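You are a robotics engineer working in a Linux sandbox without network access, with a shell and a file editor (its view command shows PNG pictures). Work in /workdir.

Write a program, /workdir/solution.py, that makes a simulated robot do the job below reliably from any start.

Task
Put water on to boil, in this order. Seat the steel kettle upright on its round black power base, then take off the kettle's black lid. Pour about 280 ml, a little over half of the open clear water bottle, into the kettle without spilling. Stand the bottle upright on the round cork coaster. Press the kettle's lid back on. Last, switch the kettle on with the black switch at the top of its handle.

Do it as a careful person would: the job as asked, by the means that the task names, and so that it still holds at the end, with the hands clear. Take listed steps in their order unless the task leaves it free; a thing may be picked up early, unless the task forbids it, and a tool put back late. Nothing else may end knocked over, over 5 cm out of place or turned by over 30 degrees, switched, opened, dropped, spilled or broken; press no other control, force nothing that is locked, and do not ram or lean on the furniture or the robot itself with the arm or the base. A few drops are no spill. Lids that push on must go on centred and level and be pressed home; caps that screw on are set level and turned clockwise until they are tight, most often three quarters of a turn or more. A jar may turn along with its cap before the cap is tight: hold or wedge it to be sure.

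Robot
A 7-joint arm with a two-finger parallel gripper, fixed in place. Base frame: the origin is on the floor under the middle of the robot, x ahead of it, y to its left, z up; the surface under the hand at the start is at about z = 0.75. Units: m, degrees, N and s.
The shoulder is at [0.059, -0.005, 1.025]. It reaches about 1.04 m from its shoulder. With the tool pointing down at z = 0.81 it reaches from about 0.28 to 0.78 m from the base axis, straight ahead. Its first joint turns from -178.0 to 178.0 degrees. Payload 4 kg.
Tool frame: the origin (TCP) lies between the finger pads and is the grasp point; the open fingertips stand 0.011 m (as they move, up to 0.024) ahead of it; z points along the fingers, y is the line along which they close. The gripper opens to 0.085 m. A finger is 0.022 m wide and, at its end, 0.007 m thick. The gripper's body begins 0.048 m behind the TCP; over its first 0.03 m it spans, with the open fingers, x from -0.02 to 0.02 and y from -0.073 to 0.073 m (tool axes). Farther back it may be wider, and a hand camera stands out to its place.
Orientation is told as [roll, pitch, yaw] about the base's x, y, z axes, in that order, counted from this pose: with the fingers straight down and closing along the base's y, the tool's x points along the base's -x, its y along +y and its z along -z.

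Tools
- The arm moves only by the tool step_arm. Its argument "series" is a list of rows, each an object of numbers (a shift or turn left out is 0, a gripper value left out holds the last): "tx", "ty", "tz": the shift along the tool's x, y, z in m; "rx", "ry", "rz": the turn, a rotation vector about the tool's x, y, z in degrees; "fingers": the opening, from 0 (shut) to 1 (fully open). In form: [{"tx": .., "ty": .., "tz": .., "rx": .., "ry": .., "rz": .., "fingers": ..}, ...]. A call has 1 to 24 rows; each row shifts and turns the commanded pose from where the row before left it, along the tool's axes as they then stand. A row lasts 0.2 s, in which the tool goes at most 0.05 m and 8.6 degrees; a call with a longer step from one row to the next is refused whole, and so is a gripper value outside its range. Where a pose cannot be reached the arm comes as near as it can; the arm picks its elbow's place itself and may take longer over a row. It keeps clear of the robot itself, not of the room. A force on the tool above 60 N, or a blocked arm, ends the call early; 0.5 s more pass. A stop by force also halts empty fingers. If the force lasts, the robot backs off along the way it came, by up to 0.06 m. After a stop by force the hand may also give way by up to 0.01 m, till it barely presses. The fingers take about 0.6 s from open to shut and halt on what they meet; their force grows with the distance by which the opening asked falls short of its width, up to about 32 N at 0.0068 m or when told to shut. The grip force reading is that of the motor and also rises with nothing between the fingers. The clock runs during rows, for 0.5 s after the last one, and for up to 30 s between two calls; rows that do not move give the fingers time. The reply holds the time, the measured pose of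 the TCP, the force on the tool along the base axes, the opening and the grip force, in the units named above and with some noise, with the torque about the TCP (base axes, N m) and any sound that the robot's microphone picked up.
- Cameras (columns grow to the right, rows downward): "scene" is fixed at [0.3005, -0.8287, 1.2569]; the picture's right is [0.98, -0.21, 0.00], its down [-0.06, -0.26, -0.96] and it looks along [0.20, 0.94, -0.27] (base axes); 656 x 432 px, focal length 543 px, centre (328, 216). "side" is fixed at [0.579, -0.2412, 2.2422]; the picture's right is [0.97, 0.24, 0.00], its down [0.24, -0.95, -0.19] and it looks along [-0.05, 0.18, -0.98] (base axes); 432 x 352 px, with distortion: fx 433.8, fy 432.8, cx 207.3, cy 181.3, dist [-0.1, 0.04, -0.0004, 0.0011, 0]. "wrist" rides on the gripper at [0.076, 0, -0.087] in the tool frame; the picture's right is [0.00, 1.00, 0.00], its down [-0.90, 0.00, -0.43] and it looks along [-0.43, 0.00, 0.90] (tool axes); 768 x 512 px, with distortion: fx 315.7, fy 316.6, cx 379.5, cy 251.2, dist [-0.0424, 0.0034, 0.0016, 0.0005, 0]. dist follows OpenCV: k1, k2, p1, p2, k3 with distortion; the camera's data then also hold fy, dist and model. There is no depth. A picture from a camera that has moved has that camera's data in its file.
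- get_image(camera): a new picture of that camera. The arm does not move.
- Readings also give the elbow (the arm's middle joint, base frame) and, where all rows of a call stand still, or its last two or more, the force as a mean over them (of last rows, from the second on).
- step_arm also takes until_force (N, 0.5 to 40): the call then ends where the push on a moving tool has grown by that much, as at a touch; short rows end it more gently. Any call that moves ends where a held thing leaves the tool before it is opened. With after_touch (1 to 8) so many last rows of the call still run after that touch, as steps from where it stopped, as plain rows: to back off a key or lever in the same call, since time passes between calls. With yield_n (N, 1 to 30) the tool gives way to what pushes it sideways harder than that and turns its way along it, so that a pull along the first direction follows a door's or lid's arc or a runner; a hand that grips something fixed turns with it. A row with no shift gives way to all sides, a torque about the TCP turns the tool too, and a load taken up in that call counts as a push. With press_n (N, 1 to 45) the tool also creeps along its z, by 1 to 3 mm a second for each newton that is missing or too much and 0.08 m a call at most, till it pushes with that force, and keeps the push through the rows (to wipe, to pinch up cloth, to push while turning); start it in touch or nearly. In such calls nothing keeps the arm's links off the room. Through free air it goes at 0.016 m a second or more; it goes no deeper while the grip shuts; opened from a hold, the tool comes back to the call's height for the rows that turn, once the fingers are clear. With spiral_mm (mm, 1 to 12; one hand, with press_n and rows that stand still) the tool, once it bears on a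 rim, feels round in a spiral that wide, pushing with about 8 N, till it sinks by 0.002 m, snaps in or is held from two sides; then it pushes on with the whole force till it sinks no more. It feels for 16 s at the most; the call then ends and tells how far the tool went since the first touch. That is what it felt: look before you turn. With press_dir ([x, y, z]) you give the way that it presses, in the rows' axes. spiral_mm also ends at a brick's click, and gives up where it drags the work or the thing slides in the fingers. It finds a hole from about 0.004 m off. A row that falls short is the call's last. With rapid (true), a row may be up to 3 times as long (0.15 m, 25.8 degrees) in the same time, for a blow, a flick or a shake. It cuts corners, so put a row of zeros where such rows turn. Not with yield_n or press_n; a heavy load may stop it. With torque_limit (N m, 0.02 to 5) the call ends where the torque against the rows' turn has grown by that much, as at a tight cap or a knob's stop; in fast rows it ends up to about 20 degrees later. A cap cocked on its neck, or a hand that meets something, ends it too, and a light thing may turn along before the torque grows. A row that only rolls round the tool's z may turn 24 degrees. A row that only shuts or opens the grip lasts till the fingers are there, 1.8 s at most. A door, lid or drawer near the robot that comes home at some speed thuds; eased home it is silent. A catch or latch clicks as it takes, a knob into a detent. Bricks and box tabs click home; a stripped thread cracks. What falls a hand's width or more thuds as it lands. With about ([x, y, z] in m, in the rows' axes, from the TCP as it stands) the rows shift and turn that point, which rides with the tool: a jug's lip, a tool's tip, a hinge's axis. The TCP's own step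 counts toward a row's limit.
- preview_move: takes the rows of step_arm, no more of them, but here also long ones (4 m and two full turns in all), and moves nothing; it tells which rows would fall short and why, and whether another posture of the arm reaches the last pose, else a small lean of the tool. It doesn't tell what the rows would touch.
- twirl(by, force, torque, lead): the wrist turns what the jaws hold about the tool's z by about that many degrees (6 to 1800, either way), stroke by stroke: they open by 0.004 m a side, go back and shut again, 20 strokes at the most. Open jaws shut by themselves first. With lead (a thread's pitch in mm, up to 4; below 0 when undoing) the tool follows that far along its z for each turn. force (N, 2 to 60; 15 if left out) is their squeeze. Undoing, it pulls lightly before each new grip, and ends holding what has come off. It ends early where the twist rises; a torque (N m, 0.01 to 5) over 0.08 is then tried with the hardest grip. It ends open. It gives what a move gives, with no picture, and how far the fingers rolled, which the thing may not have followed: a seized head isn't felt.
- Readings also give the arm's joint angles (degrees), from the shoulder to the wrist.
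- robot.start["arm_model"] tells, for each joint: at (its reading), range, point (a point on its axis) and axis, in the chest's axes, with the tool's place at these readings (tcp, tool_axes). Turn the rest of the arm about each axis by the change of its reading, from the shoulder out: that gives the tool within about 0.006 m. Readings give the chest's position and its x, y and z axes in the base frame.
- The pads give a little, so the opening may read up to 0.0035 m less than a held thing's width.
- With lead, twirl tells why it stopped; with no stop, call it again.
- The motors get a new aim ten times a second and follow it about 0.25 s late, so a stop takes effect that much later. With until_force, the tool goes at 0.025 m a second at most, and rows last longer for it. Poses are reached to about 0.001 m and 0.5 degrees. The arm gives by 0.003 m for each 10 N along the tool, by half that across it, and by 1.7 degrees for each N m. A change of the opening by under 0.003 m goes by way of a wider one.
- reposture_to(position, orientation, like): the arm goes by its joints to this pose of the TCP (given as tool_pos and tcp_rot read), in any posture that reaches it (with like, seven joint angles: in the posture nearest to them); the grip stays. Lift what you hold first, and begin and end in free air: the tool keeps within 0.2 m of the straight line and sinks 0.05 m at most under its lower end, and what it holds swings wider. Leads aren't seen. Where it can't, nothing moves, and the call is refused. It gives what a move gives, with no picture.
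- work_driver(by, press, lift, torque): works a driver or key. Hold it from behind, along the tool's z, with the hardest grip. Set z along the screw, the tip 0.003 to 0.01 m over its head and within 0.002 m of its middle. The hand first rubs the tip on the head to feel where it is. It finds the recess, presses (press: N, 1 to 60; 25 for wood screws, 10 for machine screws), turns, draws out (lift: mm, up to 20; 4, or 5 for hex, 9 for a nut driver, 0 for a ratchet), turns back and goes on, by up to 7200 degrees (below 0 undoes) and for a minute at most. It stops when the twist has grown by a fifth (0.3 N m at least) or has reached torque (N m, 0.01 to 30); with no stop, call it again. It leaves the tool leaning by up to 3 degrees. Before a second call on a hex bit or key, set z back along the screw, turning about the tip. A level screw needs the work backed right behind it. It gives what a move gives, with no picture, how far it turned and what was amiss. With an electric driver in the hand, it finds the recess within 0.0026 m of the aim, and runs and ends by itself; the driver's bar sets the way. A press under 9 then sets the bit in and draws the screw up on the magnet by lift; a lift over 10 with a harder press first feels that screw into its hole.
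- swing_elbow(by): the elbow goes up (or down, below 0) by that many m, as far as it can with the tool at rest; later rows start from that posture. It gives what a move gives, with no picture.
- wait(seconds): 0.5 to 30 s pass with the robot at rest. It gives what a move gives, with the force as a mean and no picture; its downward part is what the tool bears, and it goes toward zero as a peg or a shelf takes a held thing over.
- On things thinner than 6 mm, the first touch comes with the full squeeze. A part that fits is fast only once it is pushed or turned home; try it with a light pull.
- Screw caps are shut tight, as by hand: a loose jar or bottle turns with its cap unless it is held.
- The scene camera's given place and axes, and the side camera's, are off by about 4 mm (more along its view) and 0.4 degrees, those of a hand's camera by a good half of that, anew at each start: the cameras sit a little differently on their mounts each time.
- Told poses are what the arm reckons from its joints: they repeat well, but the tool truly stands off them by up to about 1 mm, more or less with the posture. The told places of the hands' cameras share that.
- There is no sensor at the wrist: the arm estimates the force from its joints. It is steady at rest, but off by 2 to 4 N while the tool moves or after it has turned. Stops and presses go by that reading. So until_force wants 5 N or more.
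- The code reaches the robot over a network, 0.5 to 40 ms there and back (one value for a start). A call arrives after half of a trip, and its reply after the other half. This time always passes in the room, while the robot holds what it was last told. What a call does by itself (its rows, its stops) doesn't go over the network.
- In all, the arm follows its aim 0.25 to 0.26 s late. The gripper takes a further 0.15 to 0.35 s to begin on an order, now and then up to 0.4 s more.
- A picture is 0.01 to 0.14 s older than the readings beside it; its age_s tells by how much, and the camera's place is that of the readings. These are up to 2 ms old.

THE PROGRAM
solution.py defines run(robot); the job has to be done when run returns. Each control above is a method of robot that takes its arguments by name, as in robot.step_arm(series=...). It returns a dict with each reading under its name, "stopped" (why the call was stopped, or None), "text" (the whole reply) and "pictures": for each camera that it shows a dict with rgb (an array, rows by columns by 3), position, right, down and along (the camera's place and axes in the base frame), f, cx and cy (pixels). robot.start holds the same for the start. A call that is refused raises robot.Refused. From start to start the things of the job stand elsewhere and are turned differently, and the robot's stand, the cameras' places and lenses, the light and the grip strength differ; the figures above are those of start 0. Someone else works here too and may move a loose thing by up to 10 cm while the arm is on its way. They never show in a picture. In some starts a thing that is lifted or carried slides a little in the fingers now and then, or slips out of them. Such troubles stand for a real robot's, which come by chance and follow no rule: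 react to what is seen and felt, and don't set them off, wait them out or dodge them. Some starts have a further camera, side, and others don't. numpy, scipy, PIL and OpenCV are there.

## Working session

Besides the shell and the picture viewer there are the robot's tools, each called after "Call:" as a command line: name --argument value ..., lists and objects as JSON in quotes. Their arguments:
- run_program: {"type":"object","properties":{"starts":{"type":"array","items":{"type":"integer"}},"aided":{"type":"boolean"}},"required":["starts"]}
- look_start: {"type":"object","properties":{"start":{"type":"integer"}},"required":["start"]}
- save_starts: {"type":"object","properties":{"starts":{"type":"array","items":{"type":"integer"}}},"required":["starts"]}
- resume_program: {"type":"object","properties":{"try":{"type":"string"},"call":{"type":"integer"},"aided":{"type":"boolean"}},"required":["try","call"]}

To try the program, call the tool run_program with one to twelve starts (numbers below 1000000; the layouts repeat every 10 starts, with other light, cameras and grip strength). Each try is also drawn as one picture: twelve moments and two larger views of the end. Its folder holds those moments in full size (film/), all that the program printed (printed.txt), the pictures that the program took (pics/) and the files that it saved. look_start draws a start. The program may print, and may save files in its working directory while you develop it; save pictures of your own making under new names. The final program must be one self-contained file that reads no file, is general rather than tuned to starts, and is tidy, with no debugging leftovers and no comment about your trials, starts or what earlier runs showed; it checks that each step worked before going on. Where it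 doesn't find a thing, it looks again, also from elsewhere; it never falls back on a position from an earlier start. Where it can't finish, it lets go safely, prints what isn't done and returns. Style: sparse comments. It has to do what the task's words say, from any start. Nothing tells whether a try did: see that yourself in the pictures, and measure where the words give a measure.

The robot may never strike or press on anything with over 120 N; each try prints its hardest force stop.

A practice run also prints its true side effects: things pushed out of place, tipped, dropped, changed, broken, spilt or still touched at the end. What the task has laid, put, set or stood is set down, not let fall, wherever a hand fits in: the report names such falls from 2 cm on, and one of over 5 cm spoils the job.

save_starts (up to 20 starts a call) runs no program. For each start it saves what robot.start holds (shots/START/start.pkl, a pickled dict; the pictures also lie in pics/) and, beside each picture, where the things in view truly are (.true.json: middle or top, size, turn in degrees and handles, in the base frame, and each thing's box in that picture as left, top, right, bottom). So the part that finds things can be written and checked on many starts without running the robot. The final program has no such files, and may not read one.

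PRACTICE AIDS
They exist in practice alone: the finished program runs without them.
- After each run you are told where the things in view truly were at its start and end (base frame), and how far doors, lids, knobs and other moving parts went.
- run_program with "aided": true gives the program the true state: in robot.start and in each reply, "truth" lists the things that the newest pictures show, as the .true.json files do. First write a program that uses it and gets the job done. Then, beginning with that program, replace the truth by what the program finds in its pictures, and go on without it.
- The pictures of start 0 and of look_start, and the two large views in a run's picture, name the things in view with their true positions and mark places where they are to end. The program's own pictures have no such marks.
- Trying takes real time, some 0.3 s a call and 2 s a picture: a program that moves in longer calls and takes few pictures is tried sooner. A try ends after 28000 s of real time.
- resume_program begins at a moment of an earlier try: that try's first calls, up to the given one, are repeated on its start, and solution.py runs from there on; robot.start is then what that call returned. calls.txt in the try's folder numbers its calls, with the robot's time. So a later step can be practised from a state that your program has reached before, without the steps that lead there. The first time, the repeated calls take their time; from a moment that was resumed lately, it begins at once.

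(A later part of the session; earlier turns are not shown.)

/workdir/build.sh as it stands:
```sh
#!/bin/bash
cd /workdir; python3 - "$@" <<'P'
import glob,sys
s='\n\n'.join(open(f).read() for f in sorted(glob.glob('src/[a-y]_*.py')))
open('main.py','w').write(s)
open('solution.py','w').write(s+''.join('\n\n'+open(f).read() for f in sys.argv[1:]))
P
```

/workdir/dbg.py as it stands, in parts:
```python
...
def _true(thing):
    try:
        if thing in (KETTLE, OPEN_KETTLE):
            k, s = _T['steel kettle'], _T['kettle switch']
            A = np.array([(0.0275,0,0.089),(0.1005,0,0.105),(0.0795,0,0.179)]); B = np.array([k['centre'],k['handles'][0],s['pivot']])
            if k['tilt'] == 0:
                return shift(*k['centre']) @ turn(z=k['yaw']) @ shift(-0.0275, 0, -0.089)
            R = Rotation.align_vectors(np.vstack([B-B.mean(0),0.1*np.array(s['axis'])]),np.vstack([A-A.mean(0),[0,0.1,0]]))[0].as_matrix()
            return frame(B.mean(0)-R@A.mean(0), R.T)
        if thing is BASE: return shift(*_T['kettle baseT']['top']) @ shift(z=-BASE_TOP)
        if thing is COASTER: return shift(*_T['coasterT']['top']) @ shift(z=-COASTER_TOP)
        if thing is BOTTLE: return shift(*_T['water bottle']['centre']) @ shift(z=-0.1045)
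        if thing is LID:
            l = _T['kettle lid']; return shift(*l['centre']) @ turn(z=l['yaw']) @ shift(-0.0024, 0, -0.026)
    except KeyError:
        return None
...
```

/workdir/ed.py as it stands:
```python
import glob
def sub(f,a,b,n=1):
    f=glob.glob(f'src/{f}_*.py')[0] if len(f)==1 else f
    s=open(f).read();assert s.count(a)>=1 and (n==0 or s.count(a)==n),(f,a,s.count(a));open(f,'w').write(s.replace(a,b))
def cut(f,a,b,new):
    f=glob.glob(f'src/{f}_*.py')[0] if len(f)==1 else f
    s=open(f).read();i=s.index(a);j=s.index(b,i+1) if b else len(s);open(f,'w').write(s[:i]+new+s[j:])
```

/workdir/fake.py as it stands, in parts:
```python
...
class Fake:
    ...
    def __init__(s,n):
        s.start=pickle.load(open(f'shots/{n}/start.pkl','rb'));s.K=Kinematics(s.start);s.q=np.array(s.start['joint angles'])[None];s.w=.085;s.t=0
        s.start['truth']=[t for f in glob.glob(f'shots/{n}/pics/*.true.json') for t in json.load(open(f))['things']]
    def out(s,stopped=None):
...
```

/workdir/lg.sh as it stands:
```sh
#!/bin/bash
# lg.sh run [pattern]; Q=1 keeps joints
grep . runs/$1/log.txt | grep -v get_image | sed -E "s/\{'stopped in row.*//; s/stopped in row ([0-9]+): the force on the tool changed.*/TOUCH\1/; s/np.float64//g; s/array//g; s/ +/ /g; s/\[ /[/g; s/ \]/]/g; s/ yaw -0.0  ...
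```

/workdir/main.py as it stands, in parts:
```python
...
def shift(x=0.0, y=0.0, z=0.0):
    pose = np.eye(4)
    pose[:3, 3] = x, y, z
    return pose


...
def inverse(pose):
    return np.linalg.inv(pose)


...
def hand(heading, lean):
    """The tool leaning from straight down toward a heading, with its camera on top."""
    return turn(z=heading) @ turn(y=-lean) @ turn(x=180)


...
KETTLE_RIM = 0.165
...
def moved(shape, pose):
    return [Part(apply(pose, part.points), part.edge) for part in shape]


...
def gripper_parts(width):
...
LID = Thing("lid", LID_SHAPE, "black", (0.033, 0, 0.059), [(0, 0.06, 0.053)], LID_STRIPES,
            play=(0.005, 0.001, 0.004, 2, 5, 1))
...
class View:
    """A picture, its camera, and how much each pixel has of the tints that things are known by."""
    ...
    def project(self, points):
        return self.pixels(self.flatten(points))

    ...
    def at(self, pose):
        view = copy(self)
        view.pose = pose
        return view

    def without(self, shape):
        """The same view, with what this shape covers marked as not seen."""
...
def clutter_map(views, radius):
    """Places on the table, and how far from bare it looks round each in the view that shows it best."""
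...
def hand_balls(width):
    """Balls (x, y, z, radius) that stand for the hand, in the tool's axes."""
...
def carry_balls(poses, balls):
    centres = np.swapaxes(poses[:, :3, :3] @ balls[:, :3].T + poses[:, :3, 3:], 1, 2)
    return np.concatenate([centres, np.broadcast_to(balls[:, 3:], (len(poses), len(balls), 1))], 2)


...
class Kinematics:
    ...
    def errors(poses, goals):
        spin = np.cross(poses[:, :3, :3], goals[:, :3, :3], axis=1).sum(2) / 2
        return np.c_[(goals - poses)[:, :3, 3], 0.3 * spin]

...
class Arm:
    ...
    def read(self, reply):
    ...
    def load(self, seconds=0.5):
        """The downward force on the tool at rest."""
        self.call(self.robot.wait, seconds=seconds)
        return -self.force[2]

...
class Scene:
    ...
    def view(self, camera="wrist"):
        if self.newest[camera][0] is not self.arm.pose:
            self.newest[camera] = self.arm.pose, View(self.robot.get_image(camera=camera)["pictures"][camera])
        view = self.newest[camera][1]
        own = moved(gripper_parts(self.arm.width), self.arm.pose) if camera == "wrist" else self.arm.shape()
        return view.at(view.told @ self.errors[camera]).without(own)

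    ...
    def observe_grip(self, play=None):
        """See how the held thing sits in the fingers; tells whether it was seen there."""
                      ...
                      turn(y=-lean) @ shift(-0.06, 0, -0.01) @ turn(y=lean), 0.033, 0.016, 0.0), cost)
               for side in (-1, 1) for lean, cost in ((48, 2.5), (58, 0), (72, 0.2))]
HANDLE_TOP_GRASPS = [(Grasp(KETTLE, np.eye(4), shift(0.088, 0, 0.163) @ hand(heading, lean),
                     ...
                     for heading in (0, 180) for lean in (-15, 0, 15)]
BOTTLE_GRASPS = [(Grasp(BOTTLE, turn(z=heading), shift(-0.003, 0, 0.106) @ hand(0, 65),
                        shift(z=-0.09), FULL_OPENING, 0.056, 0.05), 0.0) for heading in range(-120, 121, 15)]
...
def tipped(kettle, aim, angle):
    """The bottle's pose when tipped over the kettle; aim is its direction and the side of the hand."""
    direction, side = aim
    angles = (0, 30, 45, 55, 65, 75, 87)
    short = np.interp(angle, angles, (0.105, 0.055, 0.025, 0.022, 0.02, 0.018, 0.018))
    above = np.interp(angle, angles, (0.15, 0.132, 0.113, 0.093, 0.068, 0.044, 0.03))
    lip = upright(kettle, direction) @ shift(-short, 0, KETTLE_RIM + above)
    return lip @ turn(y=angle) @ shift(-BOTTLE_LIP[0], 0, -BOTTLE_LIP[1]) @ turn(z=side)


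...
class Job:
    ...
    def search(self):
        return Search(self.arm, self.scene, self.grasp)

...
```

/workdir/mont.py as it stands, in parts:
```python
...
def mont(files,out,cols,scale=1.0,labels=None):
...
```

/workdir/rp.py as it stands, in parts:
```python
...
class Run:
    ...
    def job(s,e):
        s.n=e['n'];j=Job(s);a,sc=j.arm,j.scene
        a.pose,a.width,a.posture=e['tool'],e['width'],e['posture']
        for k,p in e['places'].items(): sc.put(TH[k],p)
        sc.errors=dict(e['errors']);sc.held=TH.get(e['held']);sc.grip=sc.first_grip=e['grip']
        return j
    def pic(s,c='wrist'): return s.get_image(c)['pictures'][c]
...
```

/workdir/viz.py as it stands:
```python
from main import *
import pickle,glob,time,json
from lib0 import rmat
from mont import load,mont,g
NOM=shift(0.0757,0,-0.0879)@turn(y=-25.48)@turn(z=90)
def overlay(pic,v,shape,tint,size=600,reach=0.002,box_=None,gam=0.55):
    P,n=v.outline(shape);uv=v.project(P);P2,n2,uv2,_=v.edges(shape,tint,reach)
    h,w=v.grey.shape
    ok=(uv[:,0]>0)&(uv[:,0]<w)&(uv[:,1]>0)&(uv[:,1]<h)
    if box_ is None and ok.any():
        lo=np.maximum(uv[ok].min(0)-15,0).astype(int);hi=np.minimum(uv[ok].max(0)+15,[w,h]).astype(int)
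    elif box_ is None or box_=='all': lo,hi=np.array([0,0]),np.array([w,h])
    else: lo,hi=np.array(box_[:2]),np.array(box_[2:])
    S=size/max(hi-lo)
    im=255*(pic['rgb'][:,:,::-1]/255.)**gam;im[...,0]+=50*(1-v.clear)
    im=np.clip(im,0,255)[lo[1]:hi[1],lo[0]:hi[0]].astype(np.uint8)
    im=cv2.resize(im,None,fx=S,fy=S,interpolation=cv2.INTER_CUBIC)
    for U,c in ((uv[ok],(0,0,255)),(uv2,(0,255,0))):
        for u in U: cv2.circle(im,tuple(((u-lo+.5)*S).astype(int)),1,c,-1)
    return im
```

```bash
cd /workdir && cat runs/02[128]*/log.txt | awk '/^== /{s=$2} / #/{ if (match($0,/(click|pop|snap|thud|crack|clink|knock)[a-z, ]*/)) print s, substr($0,RSTART,12)}' | sort | uniq -c; Q=1 W=200 ./lg.sh 028_start139 | sed -n '/== pour/,/== close/p' | grep -E 'plan|Setb|==|!!|grip|repo' | cut -c1-170; python3 - <<'E'
from rp import *
r=Run('028_start139');last=None
for e in r.log:
    m=e['T'].get('mug');m=m and (m['centre'],m['yaw'])
    if m!=last: print(e['n'],m,e['T']['mug'].get('size'))
    last=m
E
```

```text
     26 close_kettle snap stopped
      1 close_kettle thud stopped
     23 open_kettle pop 
      1 open_kettle thud stopped
      3 seat_kettle pop 
     27 switch_on click 
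      2 twist_kettle pop 
== pour t=110.0
 plan cost 3.81 of 205 cpu 3.1 {grasp: -15/65, posture: ([1, 20, 25, 117, 28, -23, -30]), aim: ((104.5881077928357), -90), rise: .865, height: .865, spot: [. . .006] yaw 
 #71 t118.8 repo0 p[.6702 -.1864 1.0704] F[4.1 .1 .1] w0.0500/0 q[-1 19 23 117 27 -22 -28] T[.629 .195 .776]/-180/0 
 grip bottle [1v .99/187 1v 1.00/188] slid [-1.3 -.1 1.7] rot [. . .] tilt .1 ERR [2.3 .6 -1.1] tt 0
 grip bottle [1v .11/21 ..47.. 1v .34/44] slid [-1.1 -.1 23.2] rot [. -.8 -.] tilt .9 ERR [3.3 .6 -2.5] tt 0
Setback: no safe way within reach was found.
== recover t=130.1
 plan cost 2.04 of 24 cpu .1 {grasp: -15/65, height: .865, spot: [.66 -.28 .75]}
 grip bottle [1v 1.00/150 1v 1.00/150] slid [-1.1 -.1 23.1] rot [.2 -.8 .] tilt .3 ERR [3.5 .4 -2.5] tt 1
 grip bottle [1v 1.00/151 1v 1.00/151] slid [-1.1 -.1 23.3] rot [.2 -1. .] tilt .3 ERR [3.3 1.4 -1.9] tt 1
 grip bottle [1v 1.00/151 1v 1.00/151] slid [-1.1 -.1 23.3] rot [.4 -.8 .] tilt .4 ERR [3.1 1.8 -2.] tt 1
== find_astray t=159.5
 plan cost 1.13 of 8 cpu .0 {posture: ([1, -8, 25, 95, 3, 57, 1])}
 #104 t165.6 repo0 p[.4595 -.197 1.1999] F[-2.4 -.8 .5] w0.0852/0 q[-1 -8 23 95 2 57 1] T[.656 -.282 .854]/-117/0 
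== pour t=165.6
 plan cost 4.31 of 196 cpu 2.9 {grasp: -15/65, posture: ([-38, 13, 0, 124, 47, -29, -33]), aim: ((104.5881077928357), -90), rise: .865, height: .865, spot: [. . .006] yaw
 #106 t173.7 repo0 p[.5751 -.2605 1.0704] F[-.4 -.2 -.8] w0.0852/0 q[-41 14 -3 124 47 -29 -32] T[.656 -.282 .854]/-117/0 
 grip bottle [1v 1.00/186 1v 1.00/186] slid [-1.4 -.3 2.9] rot [. -. -.] tilt .4 ERR [1.5 1.2 -1.8] tt 0
 grip bottle [1v 1.00/186 1v 1.00/186] slid [-1.4 -.3 2.5] rot [-.1 -.1 -.] tilt .2 ERR [1.1 1. -1.] tt 0
 plan cost 3.24 of 28 cpu .2 {grasp: -15/65, aim: ((104.5881077928357), -90), rise: .865, height: .865, spot: [. . .006] yaw 60.0}
 grip bottle [1v .99/182 1v 1.00/184] slid [-1.4 -.3 4.3] rot [-.1 -.4 .] tilt .4 ERR [1.4 1.5 -1.7] tt 1
 grip bottle [1v .99/183 1v .99/182] slid [-1.4 -.3 4.8] rot [.5 -.5 .] tilt 39.4 ERR [1.9 .4 -1.3] tt 40
 grip bottle [1v .83/153 1v .86/160] slid [-1.4 -.3 5.3] rot [.8 -.5 .] tilt 87.2 ERR [3.2 -.9 .7] tt 88
 grip bottle [1v .98/181 1v .98/182] slid [-1.4 -.3 4.3] rot [. -.5 .] tilt 1.0 ERR [2.3 1.6 -1.6] tt 1
== stand_bottle t=219.7
 plan cost 1.06 of 12 cpu .1 {grasp: -15/65, height: .865, spot: [. . .006] yaw 60.0}
 grip bottle [1v .97/178 1v .98/181] slid [-1.4 -.3 4.4] rot [.2 -.7 .] tilt .5 ERR [1.5 2. -1.9] tt 1
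 grip bottle [1v .98/182 1v .98/182] slid [-1.4 -.3 4.1] rot [.2 -.6 .] tilt .4 ERR [.3 2.1 -1.3] tt 0
 grip bottle [1v .95/175 1v .98/182] slid [-1.4 -.3 4.1] rot [.3 -.5 .] tilt .4 ERR [1.1 1.7 -1.3] tt 1
== close_kettle t=246.3
23 ([0.515, -0.3, 0.797], -125.0) [0.116, 0.078, 0.095]
113 ([0.515, -0.299, 0.798], -127.0) [0.116, 0.078, 0.095]
115 ([0.515, -0.299, 0.797], -127.0) [0.116, 0.078, 0.095]
```

```bash
cd /workdir && Q=1 W=200 ./lg.sh 028_start139 '#(10[6-9]|11[0-5]|7[6-9]|80) '; python3 - <<'E'
import json,glob,numpy as np
for n in range(10):
    T={}
    for f in glob.glob(f'shots/{n}/pics/*.true.json'):
        d=json.load(open(f));d=d.get('things',d) if isinstance(d,dict) else d
        for t in d: T[t['name']]=t
    if n==9:
        pass
from rp import *
T={}
for e in Run('028_start139').log: T.update(e['T'])
for k,t in T.items(): print(k,t.get('centre',t.get('top')),t.get('size'))
for n in (120,131,132,123,134,135,136,127,138,139):
    r=Run(os.path.basename(glob.glob(f'runs/02[28]_start{n}')[-1]));T={}
    for e in r.log: T.update(e['T'])
    b=r.log[0]['T']['water bottle']['centre'];print(n,b[:2],'mug' in T and np.round(np.subtract(T['mug']['centre'],b)[:2],2))
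E
```

```text
 #76 t123.7 step4 p[.6882 -.1906 .8846] F[4.5 .5 1.2] w0.0852/0 q[-1 48 25 121 13 -54 -23] T[.75 -.208 .854]/-138/0 
 #77 t125.6 step7 p[.7486 -.2064 .8559] F[3. .4 .1] w0.0852/0 q[-2 54 24 109 12 -48 -25] T[.75 -.208 .854]/-138/0 
 #78 t127.9 step6 p[.7481 -.2064 .8561] F[2.8 .3 .] w0.0571/22 q[-2 54 24 109 12 -48 -25] T[.75 -.208 .854]/-138/0 
 #80 t130.1 step5 p[.7489 -.2064 .8771] F[4.4 -.8 1.1] w0.0571/20 q[-2 51 24 109 14 -46 -26] T[.75 -.208 .855]/-135/0 
 #106 t173.7 repo0 p[.5751 -.2605 1.0704] F[-.4 -.2 -.8] w0.0852/0 q[-41 14 -3 124 47 -29 -32] T[.656 -.282 .854]/-117/0 
 #107 t174.4 step1 p[.5752 -.2606 1.0703] F[-.3 -.3 -1.1] w0.0852/0 q[-41 14 -3 124 47 -29 -32] T[.656 -.282 .854]/-117/0 
 #109 t176.5 step7 p[.5752 -.2607 .8941] F[-.2 -.3 -.2] w0.0852/0 q[-33 42 6 133 26 -62 -6] T[.656 -.282 .854]/-117/0 
 #111 t178.0 step4 p[.5956 -.2652 .8843] F[.1 -.5 -.8] w0.0852/0 q[-32 44 6 130 24 -61 -7] T[.656 -.282 .854]/-117/0 
 #112 t179.9 step7 p[.6532 -.2801 .8574] F[-1.3 .1 2.5] w0.0852/0 q[-30 50 4 119 22 -54 -9] T[.656 -.282 .854]/-117/0 
 #113 t182.9 step6 p[.6532 -.28 .8576] F[-.1 .3 2.8] w0.0568/16 q[-30 50 4 119 22 -55 -8] T[.656 -.282 .855]/-117/0 
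 #115 t184.6 step5 p[.6528 -.2802 .876] F[.4 .1 -4.6] w0.0568/16 q[-30 47 4 119 23 -53 -10] T[.656 -.282 .873]/-117/0 
steel kettle [0.731, 0.001, 0.852] [0.168, 0.113, 0.179]
kettle baseT [0.754, -0.004, 0.763] [0.02, 0.02]
water bottle [0.306, -0.099, 0.86] [0.061, 0.058, 0.209]
coasterT [0.301, -0.099, 0.756] [0.08, 0.08]
kettle switch [0.667, 0.016, 0.939] None
kettle lid [0.755, -0.005, 0.925] [0.114, 0.119, 0.052]
face cloth [0.674, 0.492, 0.764] None
white tray [0.676, 0.479, 0.758] [0.136, 0.288, 0.017]
kettle base [0.754, -0.004, 0.761] [0.106, 0.106, 0.022]
kettle cord [0.821, 0.016, 0.765] None
white curtain [0.949, 0.136, 1.351] None
bottle cap [0.59, -0.16, 0.757] [0.032, 0.032, 0.014]
kettle plug [0.968, -0.122, 0.781] [0.039, 0.039, 0.044]
mug [0.515, -0.299, 0.797] [0.116, 0.078, 0.095]
coaster [0.301, -0.099, 0.753] [0.1, 0.1, 0.006]
socket lead [0.975, -0.127, 0.865] None
striped curtain [0.926, -0.387, 1.351] None
tea bag [0.525, -0.465, 0.761] None
saucer [0.525, -0.465, 0.76] [0.15, 0.148, 0.02]
sugar bowl lid [0.52, -0.635, 0.826] [0.078, 0.078, 0.036]
sugar bowl [0.52, -0.635, 0.782] [0.089, 0.089, 0.065]
120 [0.695, -0.211] [-0.18 -0.14]
131 [0.689, -0.306] [-0.12 -0.04]
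132 [0.73, -0.296] [-0.21 -0.1 ]
123 [0.645, -0.14] [-0.08 -0.26]
134 [0.649, -0.271] [-0.13 -0.03]
135 [0.771, -0.349] [-0.21 -0.  ]
136 [0.569, -0.049] [-0.05 -0.3 ]
127 [0.664, -0.299] [-0.15 -0.  ]
138 [0.541, -0.118] [-0.03 -0.28]
139 [0.75, -0.208] [-0.24 -0.09]
```

```bash
cd /workdir && cat > t33.py <<'E'
from rp import *
K=shift(0,0,0)
for h,lean in ((.106,65),(.113,62),(.11,60),(.123,62),(.133,62)):
    G=shift(-.003,0,h)@hand(0,lean);o=[]
    for a in (0,15,30,45,55,65,75,88,91):
        B=tipped(K,(0,90),a);b=np.vstack([carry_balls((B@G)[None],hand_balls(.056))[0]])
        gap=np.hypot(np.maximum(np.hypot(b[:,0],b[:,1])-.058,0),np.maximum(b[:,2]-KETTLE_RIM,0))-b[:,3]
        o.append(f'{gap.min()*1000:.0f}#{gap.argmin()}')
    b=carry_balls(G[None],hand_balls(.056))[0]
    print(h,lean,*o,'low',((b[:,2]-b[:,3])[10:].min()*1000).round())
for d in sorted(glob.glob('runs/02[128]*')+glob.glob('runs/01[34]*')):
    r=Run(os.path.basename(d));S={}
    for e in r.log:
        for k,t in e['T'].items():
            if not k.startswith(('steel','kettle l','kettle sw','water')): S.setdefault(k,[]).append([*np.array(t.get('centre',t.get('top')))*1000,t.get('yaw') or 0])
    o=[(k,np.ptp(v,axis=0).tolist()) for k,v in S.items() if np.ptp(v,axis=0).max()>1.5]
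    if o: print(r.name,o)
E
python3 t33.py
```

```text
0.106 65 41#0 31#2 23#2 9#2 8#2 13#3 20#3 19#11 18#11 low 90.0
0.113 62 46#0 38#0 28#2 13#2 5#2 6#3 12#3 19#11 18#11 low 103.0
0.11 60 43#0 36#0 27#2 12#2 5#2 6#3 12#3 19#11 18#11 low 103.0
0.123 62 55#0 45#0 36#2 19#2 7#2 -1#2 4#3 12#3 14#3 low 113.0
0.133 62 64#0 53#0 44#2 26#2 10#2 -5#2 -3#2 5#3 6#3 low 123.0
028_start139 [('mug', [0.0, 1.0, 1.0, 2.0])]
```

```bash
cd /workdir && cat > e_7.py <<'E'
from ed import *
sub('g','shift(-0.003, 0, 0.106) @ hand(0, 65)','shift(-0.003, 0, 0.113) @ hand(0, 62)')
sub('g','(0.15, 0.132, 0.113, 0.093, 0.068, 0.044, 0.03)','(0.145, 0.13, 0.115, 0.1, 0.082, 0.057, 0.035)')
sub('g','(72, 0.2)','(70, 1.5)')
E
python3 e_7.py; ./build.sh dbg.py; sed -i '/^for d in sorted/,$d' t33.py; python3 t33.py; W=150 ./lg.sh 028_start132 | grep -B3 -m1 Setb;  W=150 ./lg.sh 028_start127 | grep -B16 -m1 Setb; W=150 ./lg.sh 028_start127 'obs (open )?kettle|grip lid' | sed -n '7,16p'; Q=1 W=150 ./lg.sh 028_start136 | grep -B4 -A5 -m1 Setb
```

```text
0.106 65 36#0 28#2 21#2 11#2 12#2 16#2 20#3 24#11 23#11 low 90.0
0.113 62 42#0 35#2 27#2 15#2 11#2 11#2 12#3 20#3 22#3 low 103.0
0.11 60 39#0 33#2 25#2 14#2 11#2 12#3 12#3 20#3 22#3 low 103.0
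0.123 62 51#0 42#0 34#2 21#2 13#2 8#2 5#3 12#3 14#3 low 113.0
0.133 62 60#0 49#0 42#2 28#2 17#2 7#2 -2#2 5#3 6#3 low 123.0
 grip bottle [1v 1.00/174 1v 1.00/174] slid [-1.3 1.5 1.5] rot [. . .] tilt .4 ERR [2. -2.2 -.1] tt 0
 #80 t132.7 step5 p[.7288 -.2966 .8792] F[3.1 -.7 1.6] w0.0551/17 T[.73 -.297 .855]/164/0 
 grip bottle [1v .16/33 ..47.. 1v .37/41] slid [-1. 1.5 24.3] rot [-.2 -.6 .] tilt 1.0 ERR [2.6 -2.3 -1.5] tt 0
Setback: no safe way within reach was found.
 obs open kettle [1v .95/132 ..7.. 3v .84/371] [.7367 .0196 .763] yaw -45.2 ERR [-1.9 .2 .] dyaw -.2 tt 0
 #155 t253.6 step8 p[.7311 .0274 1.0173] F[.8 1.3 -.1] w0.0259/40 T[.752 .01 .981]/-44/14 
 grip lid [1v .73/86 ..47.. 1v .50/57] slid [-1.6 .8 16.9] rot [-4. 34. .8] tilt .6 ERR [-8.6 3.8 -4.9] dyaw -.6 tt 14
 obs open kettle [1v .00/0 ..8.. 1v .00/0] [.7367 .0196 .763] yaw -45.2 ERR [-1.9 .2 .] dyaw -.2 tt 0
 #159 t256.5 step3 p[.7256 .0329 1.011] F[1.4 1. .9] w0.0259/40 T[.746 .015 .974]/-44/14 
 grip lid [1v .84/89 1v .83/88] slid [-2. .8 14.4] rot [-4.3 35.5 .9] tilt 1.2 ERR [-8.7 4.8 -2.2] dyaw -1.1 tt 14
 #161 t257.8 step3 p[.727 .0329 1.] F[1.1 .1 1.1] w0.0259/39 T[.748 .015 .964]/-45/13 
 #162 t258.8 wait0 p[.727 .0328 1.0004] F[1.5 .5 .3] w0.0259/40 T[.748 .015 .964]/-45/13 
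 !! steel kettle moved [.758 . .852] -> [.762 -.002 .853] tilt 2 yaw -46.0
 !! kettle switch moved [.804 -.047 .943] -> [.811 -.051 .941] tilt None yaw None
 #163 t263.4 step24 p[.725 .0349 .963] F[-2.7 2.1 3.6] w0.0256/40 T[.75 .013 .932]/-44/5 TOUCH20
 #164 t264.4 wait0 p[.7248 .034 .9634] F[-2.9 3.1 2.2] w0.0256/39 T[.75 .013 .932]/-44/5 
 #165 t265.5 step3 p[.7253 .034 .9633] F[-1.8 3.2 4.6] w0.0256/40 T[.75 .013 .932]/-44/5 
 #166 t266.6 wait0 p[.7254 .0339 .9633] F[-1.3 3.1 4.1] w0.0256/39 T[.75 .013 .932]/-44/5 
 !! kettle switch moved [.812 -.051 .941] -> [.809 -.048 .943] tilt None yaw None
 #167 t277.2 step8 p[.7197 .0321 .9584] F[1.2 .2 3.2] w0.0256/39 T[.745 .013 .926]/-42/1 stopped in row 8: it sank and bears again, or is held from tw
Setback: the lid did not snap home.
 obs kettle [1v .76/426 ..12.. 1v .75/423] [.7397 .0196 .763] yaw -46.3 ERR [1.1 .1 .] dyaw -1.3 tt 0
 obs kettle [1v .87/126 ..7.. 2v .75/528] [.7399 .0204 .763] yaw -45.8 ERR [1.3 .9 .] dyaw -.8 tt 0
 obs kettle [1v .97/194 ..7.. 3v .70/634] [.7394 .0199 .763] yaw -45.9 ERR [.8 .4 .] dyaw -.9 tt 0
 obs kettle [1v .97/227 ..7.. 3v .87/500] [.7369 .0208 .763] yaw -45.6 ERR [-1.6 1.4 .] dyaw -.6 tt 0
 grip lid [1v .98/142 1v .98/142] slid [-1.1 . 2.2] rot [-. . -.] tilt .1 ERR [-2. .8 -2.3] dyaw -.4 tt 0
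 grip lid [1v .95/156 1v .94/154] slid [-1.2 .1 2.2] rot [-.1 .2 -.1] tilt .3 ERR [-1.5 1. -2.8] dyaw -.5 tt 0
 grip lid [1v .96/160 1v .96/158] slid [-1.6 .2 2.4] rot [-.2 .7 -.2] tilt .7 ERR [-1.5 .5 -2.1] dyaw -.2 tt 0
 grip lid [1v .98/161 1v .98/161] slid [-1.5 .2 2.2] rot [-. 1. -.3] tilt .7 ERR [-1.6 .8 -2.4] dyaw -.1 tt 0
 grip lid [1v .96/180 1v .96/180] slid [-1.7 .1 2.2] rot [-.1 1.3 -.2] tilt .5 ERR [-1.6 .1 -2.2] dyaw -.1 tt 1
 obs open kettle [1v .95/102 ..7.. 1v .94/101] [.7331 .0211 .763] yaw -44.7 ERR [-5.5 1.6 .] dyaw .3 tt 0
 obs kettle [1v .93/148 2v .81/537] [.6569 .1915 .763] yaw 164.2 ERR [1.4 -1.4 .] dyaw -.8 tt 0
 stance kettle [2v .82/550 2v .82/551] [.6567 .1899 .7608] yaw 163.6 tilt .4 ERR [1.1 -3. -2.2] dyaw -1.4 tt 0
== open_kettle t=77.8
 plan cost .58 of 8 cpu .0 {posture: ([-43, -10, -50, 93, -14, 58, 11])}
Setback: a move was refused: it found no way there; nothing moved.
== recover t=77.8
 #51 t79.5 step3 p[.5416 .1579 1.0699] F[1.1 .1 .3] w0.0323/0 q[-56 44 -63 106 -47 44 120] T[.629 .2 .852]/165/0 
== open_kettle t=79.5
 plan cost .85 of 8 cpu .0 {posture: ([-10, -7, -25, 94, -4, 57, 2])}
 #52 t86.2 repo0 p[.4792 .1425 1.2] F[.9 -.3 -.7] w0.0323/0 q[-12 -7 -27 94 -4 57 2] T[.629 .2 .852]/165/0 
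```

```bash
cd /workdir && W=135 ./lg.sh 028_start127 | sed -n '/== close_kettle/,/#155/p' | grep -E 'plan|grip|w0.02'; echo; grep -h 'grip lid' runs/028*/log.txt | grep -oE 'truetilt [0-9]+' | sort | uniq -c | tr '\n' ' '; S=520 C=3 python3 - <<'E'
from rp import *
r=Run('028_start127');ims=[]
for e in [e for e in r.log if e['kind']=='grip' and 145<e['n']<160]:
    j=r.job(e);j.scene.observe_grip();print(e['n'],end=' ')
    ims.append(overlay(r.pic(),j.scene.view(),moved(LID.shape,j.arm.pose@inverse(j.scene.grip)),'black',size=500,box_=(130,80,640,512),gam=.45))
mont(ims[-4:-1],'v/a.png',3)
E
```

```text
 plan cost .64 of 7 cpu .0 {}
 plan cost .93 of 72 cpu .1 {grasp: -0/22, , height: .865, spot: [. . .136]}
 #148 t243.2 step6 p[.6245 .1802 .8] F[1.3 3.1 2.] w0.0264/39 T[.634 .166 .776]/-60/0 
 grip lid [1v .97/177 1v .97/177] slid [.3 .1 1.7] rot [-. . -.3] tilt .2 ERR [-1.7 .3 -2.2] dyaw -.1 tt 0
 #150 t245.8 step10 p[.6248 .1809 .8705] F[1.9 .9 -.5] w0.0259/40 T[.625 .18 .825]/-61/49 
 grip lid [1v .00/0 ..47.. 1v .27/36] slid [4.7 1.1 8.] rot [-3.9 34.7 -.1] tilt 35.2 ERR [-7.6 7. 12.4] dyaw 1.9 tt 49
 plan cost .94 of 2 cpu .0 {grasp: -0/22, height: .865, spot: [. . .136]}
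 #152 t249.5 step9 p[.6036 .2102 1.017] F[.2 1.4 1.3] w0.0259/40 T[.62 .188 .981]/-57/13 
 #153 t251.0 step5 p[.6393 .1566 1.0179] F[3.6 -.6 -1.] w0.0259/40 T[.657 .135 .981]/-54/13 
 grip lid [1v .75/58 1v .77/59] slid [4.3 1.1 8.5] rot [-4.5 34.5 -.] tilt .6 ERR [-11.8 10.7 4.1] dyaw -1.2 tt 13
 #155 t253.6 step8 p[.7311 .0274 1.0173] F[.8 1.3 -.1] w0.0259/40 T[.752 .01 .981]/-44/14 
 plan cost .11 of 7 cpu .0 {}
 plan cost .96 of 38 cpu .1 {grasp: -0/22, , height: .865, spot: [. . .136]}
 #203 t335.1 step6 p[.6216 .1565 .8014] F[-.4 .8 -.1] w0.0264/38 T[.632 .171 .776]/58/0 
 grip lid [1v .97/180 1v .97/180] slid [-.7 .5 2.8] rot [-. . -.4] tilt .2 ERR [-1.1 -.3 -1.9] dyaw .0 tt 0
 #205 t337.6 step9 p[.6217 .1561 .8716] F[.8 -1. -3.4] w0.0264/38 T[.632 .17 .846]/58/0 
 grip lid [1v .96/177 1v .96/177] slid [-1. .5 2.9] rot [-.2 .8 -.5] tilt 1.0 ERR [-.8 .2 -2.] dyaw -.0 tt 0
 plan cost .41 of 2 cpu .0 {grasp: -0/22, height: .865, spot: [. . .136]}
 #207 t340.1 step8 p[.6214 .1552 1.0127] F[-.7 .5 -1.8] w0.0264/38 T[.632 .17 .987]/58/1 
 #208 t341.2 step3 p[.6228 .1535 1.0117] F[-1.7 -.7 -1.8] w0.0264/38 T[.633 .168 .986]/57/1 
 grip lid [1v .95/155 1v .95/155] slid [-1.3 .5 2.9] rot [. .8 -.4] tilt .2 ERR [-.2 . -1.7] dyaw -.4 tt 1
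 #210 t345.3 step15 p[.7248 .0293 1.0118] F[.1 1.8 -1.9] w0.0264/38 T[.738 .017 .987]/-45/1 
 grip lid [1v .96/153 1v .96/151] slid [-1.2 .2 2.8] rot [.4 1.7 -.3] tilt 1.4 ERR [-1. .4 -2.7] dyaw .1 tt 1
 #212 t347.0 step3 p[.7269 .0327 .9985] F[-1.2 -.1 -1.6] w0.0264/38 T[.74 .019 .974]/-46/2 
 grip lid [1v .96/153 1v .96/153] slid [-1.3 .2 2.6] rot [.3 2. -.2] tilt .4 ERR [-1.1 1. -2.6] dyaw .2 tt 2
 #214 t348.2 step3 p[.727 .0313 .9877] F[.1 .7 -1.7] w0.0264/38 T[.741 .018 .963]/-45/2 
 #215 t349.2 wait0 p[.727 .0312 .988] F[.2 1.4 -1.6] w0.0264/38 T[.741 .018 .964]/-45/2 
 #216 t354.3 step24 p[.727 .0305 .9485] F[.3 -3.5 .5] w0.0264/38 T[.74 .018 .924]/-45/0 TOUCH23
 #217 t355.3 wait0 p[.7268 .0308 .9486] F[.4 -4.5 1.] w0.0264/38 T[.74 .018 .924]/-45/0 
 #218 t356.4 step3 p[.7267 .031 .9485] F[.6 -4.7 1.4] w0.0264/38 T[.74 .018 .924]/-45/0 
 #219 t357.4 wait0 p[.7267 .0309 .9486] F[.7 -4.6 1.5] w0.0264/39 T[.74 .018 .924]/-45/0 
 #220 t358.6 step3 p[.7265 .0309 .9486] F[.3 -3.1 2.5] w0.0264/38 T[.74 .018 .924]/-45/0 
 #221 t359.6 wait0 p[.7265 .0309 .9486] F[.1 -2.8 2.4] w0.0264/38 T[.74 .018 .924]/-45/0 
 #222 t366.4 step8 p[.7275 .0296 .9491] F[1.3 -1.4 1.4] w0.0264/38 T[.741 .017 .924]/-45/0 snap stopped in row 8: it sank and bears aga
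 plan cost 1.57 of 13 cpu .0 {touch: [.0977 -.0067 .2077] yaw -120.0 tilt 140.0, }

     68 truetilt 0      16 truetilt 1       1 truetilt 13       2 truetilt 14       1 truetilt 2       3 truetilt 3       2 truetilt 4       1 truetilt 49       4 truetilt 5 148 150 153 155 159 
```

View /workdir/v/a.png

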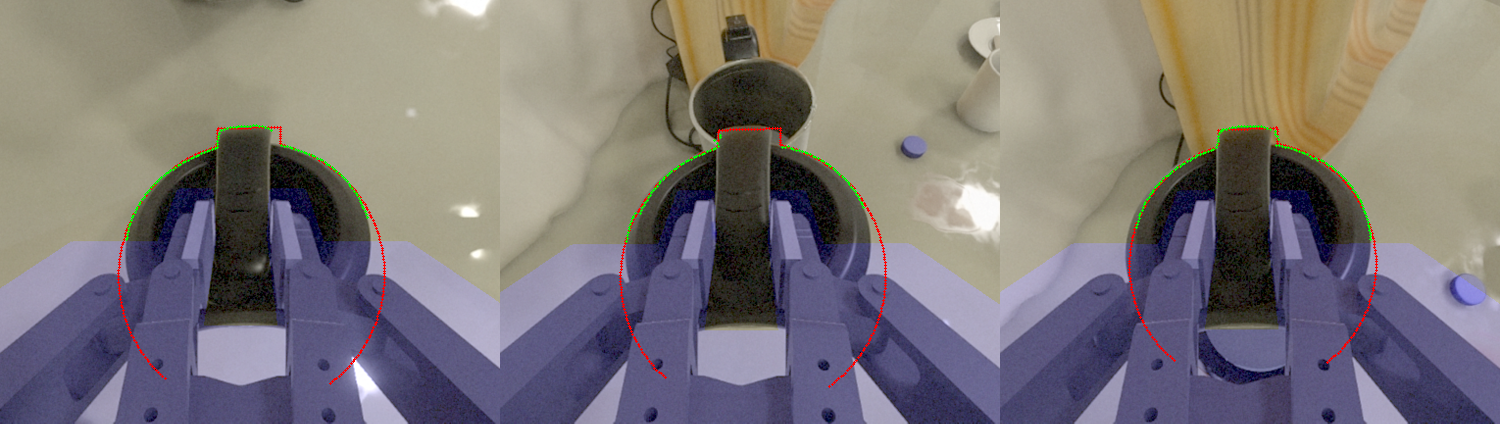

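```bash
cd /workdir && cat > t34.py <<'E'
import glob,re,sys,collections
R=collections.defaultdict(list)
for d in sorted(sum((glob.glob(f'runs/{a}*') for a in sys.argv[1:]),[])):
    g=None;cur=[]
    for l in open(d+'/log.txt'):
        m=re.search(r"'grasp': '([-\d/]+)'",l)
        if m and not cur: g=m[1].replace('-180','180').replace('-0/','0/')
        m=re.search(r'grip lid.*rot \[([^]]*)\]',l)
        if m: cur.append(float(m[1].split()[1]))
        elif cur and re.search(r' w0\.0(49|5|00)',l): R[d[5:8],g].append(cur[-1]);cur=[]
for k in sorted(R): print(k,R[k])
E
python3 t34.py 021 022 028
```

```text
('021', '0/10') [0.9, -0.6]
('021', '180/10') [-0.7, -0.0, -0.9, -0.1, 0.8, -0.6, -0.2]
('021', '180/22') [0.5, 0.1, -0.7, -0.6, -0.6, 0.2]
('021', '180/35') [-0.1, -0.3, -0.1, -0.2]
('022', '0/10') [-0.0, 1.2]
('022', '180/10') [1.7, -0.2, 3.4, 0.3, -0.1]
('022', '180/22') [-0.1, -0.1, 0.4, -0.3, -0.2, -0.1]
('022', '180/35') [0.3, -0.1, -0.0, -0.0, 0.1]
('028', '0/10') [0.8, 0.5, -0.5, 0.5]
('028', '0/22') [1.3, 34.1, 2.0, 1.6]
('028', '180/10') [-0.2, -0.2, -0.4]
('028', '180/22') [-0.5, 2.0, 1.5]
('028', '180/35') [-0.2, 0.0, 0.3, 0.4, -0.0]
```

```bash
cd /workdir && cat > t35.py <<'E'
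from rp import *
ims=[]
for name in sys.argv[1:]:
    r=Run(os.path.basename(name));L=open(r.d+'/log.txt').read()
    if '== open_kettle' not in L: continue
    n=int(re.search(r'#(\d+) get_image',L[L.index('== open_kettle'):])[1]);e=[e for e in r.log if e['n']<n][-1];j=r.job(e);sc=j.scene;V=[]
    for k in (n,2):
        p=load(r.files[k if k in r.files else 3]);v=View(p);V.append(v.at(v.told@sc.errors['wrist']).without(moved(gripper_parts(.085 if k==2 else .033),v.told@inverse(NOM))))
        if k==n: im=p['rgb'][:,:,::-1].copy()
    o=[]
    for vs in (V[:1],V):
        P,c=clutter_map(vs,.075);d=np.linalg.norm(P[:,:2],axis=1);ok=(d>.42)&(d<.72)
        for t,pl in sc.places.items(): ok&=np.linalg.norm(P[:,:2]-pl[:2,3],axis=1)>.15
        o.append(((c[ok]<1).sum(),c[ok].min().round(2)))
    print(r.name,*np.ravel(o))
    for u,cc,k in zip(V[0].project(P).astype(int),c,ok):
        if abs(u).max()<2000: cv2.circle(im,tuple(u),3 if k else 1,(0,200,0) if cc<1 else (0,0,255) if cc<9 else (255,0,0),-1)
    ims.append(im)
mont(ims[:2],'v/a.png',2)
E
python3 t35.py runs/028*133 runs/028*136 runs/028*[0-24-57-9] runs/022*
```

```text
028_start133 0.0 1.1100000143051147 16.0 0.17000000178813934
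028_start136 7.0 0.2199999988079071 9.0 0.2199999988079071
028_start120 18.0 0.38999998569488525 22.0 0.38999998569488525
028_start127 24.0 0.1899999976158142 56.0 0.1899999976158142
028_start131 39.0 0.1599999964237213 49.0 0.1599999964237213
028_start132 8.0 0.3799999952316284 13.0 0.25999999046325684
028_start134 31.0 0.18000000715255737 51.0 0.18000000715255737
028_start135 32.0 0.17000000178813934 71.0 0.17000000178813934
028_start138 21.0 0.20000000298023224 30.0 0.17000000178813934
028_start139 22.0 0.1599999964237213 42.0 0.1599999964237213
022_start115 31.0 0.14000000059604645 71.0 0.14000000059604645
022_start121 31.0 0.1599999964237213 43.0 0.1599999964237213
022_start122 6.0 0.44999998807907104 13.0 0.28999999165534973
022_start123 2.0 0.9800000190734863 17.0 0.1599999964237213
022_start124 25.0 0.12999999523162842 42.0 0.12999999523162842
022_start126 3.0 0.3100000023841858 6.0 0.30000001192092896
022_start127 24.0 0.18000000715255737 56.0 0.18000000715255737
022_start128 22.0 0.18000000715255737 32.0 0.1599999964237213
022_start129 22.0 0.25 41.0 0.20999999344348907
```

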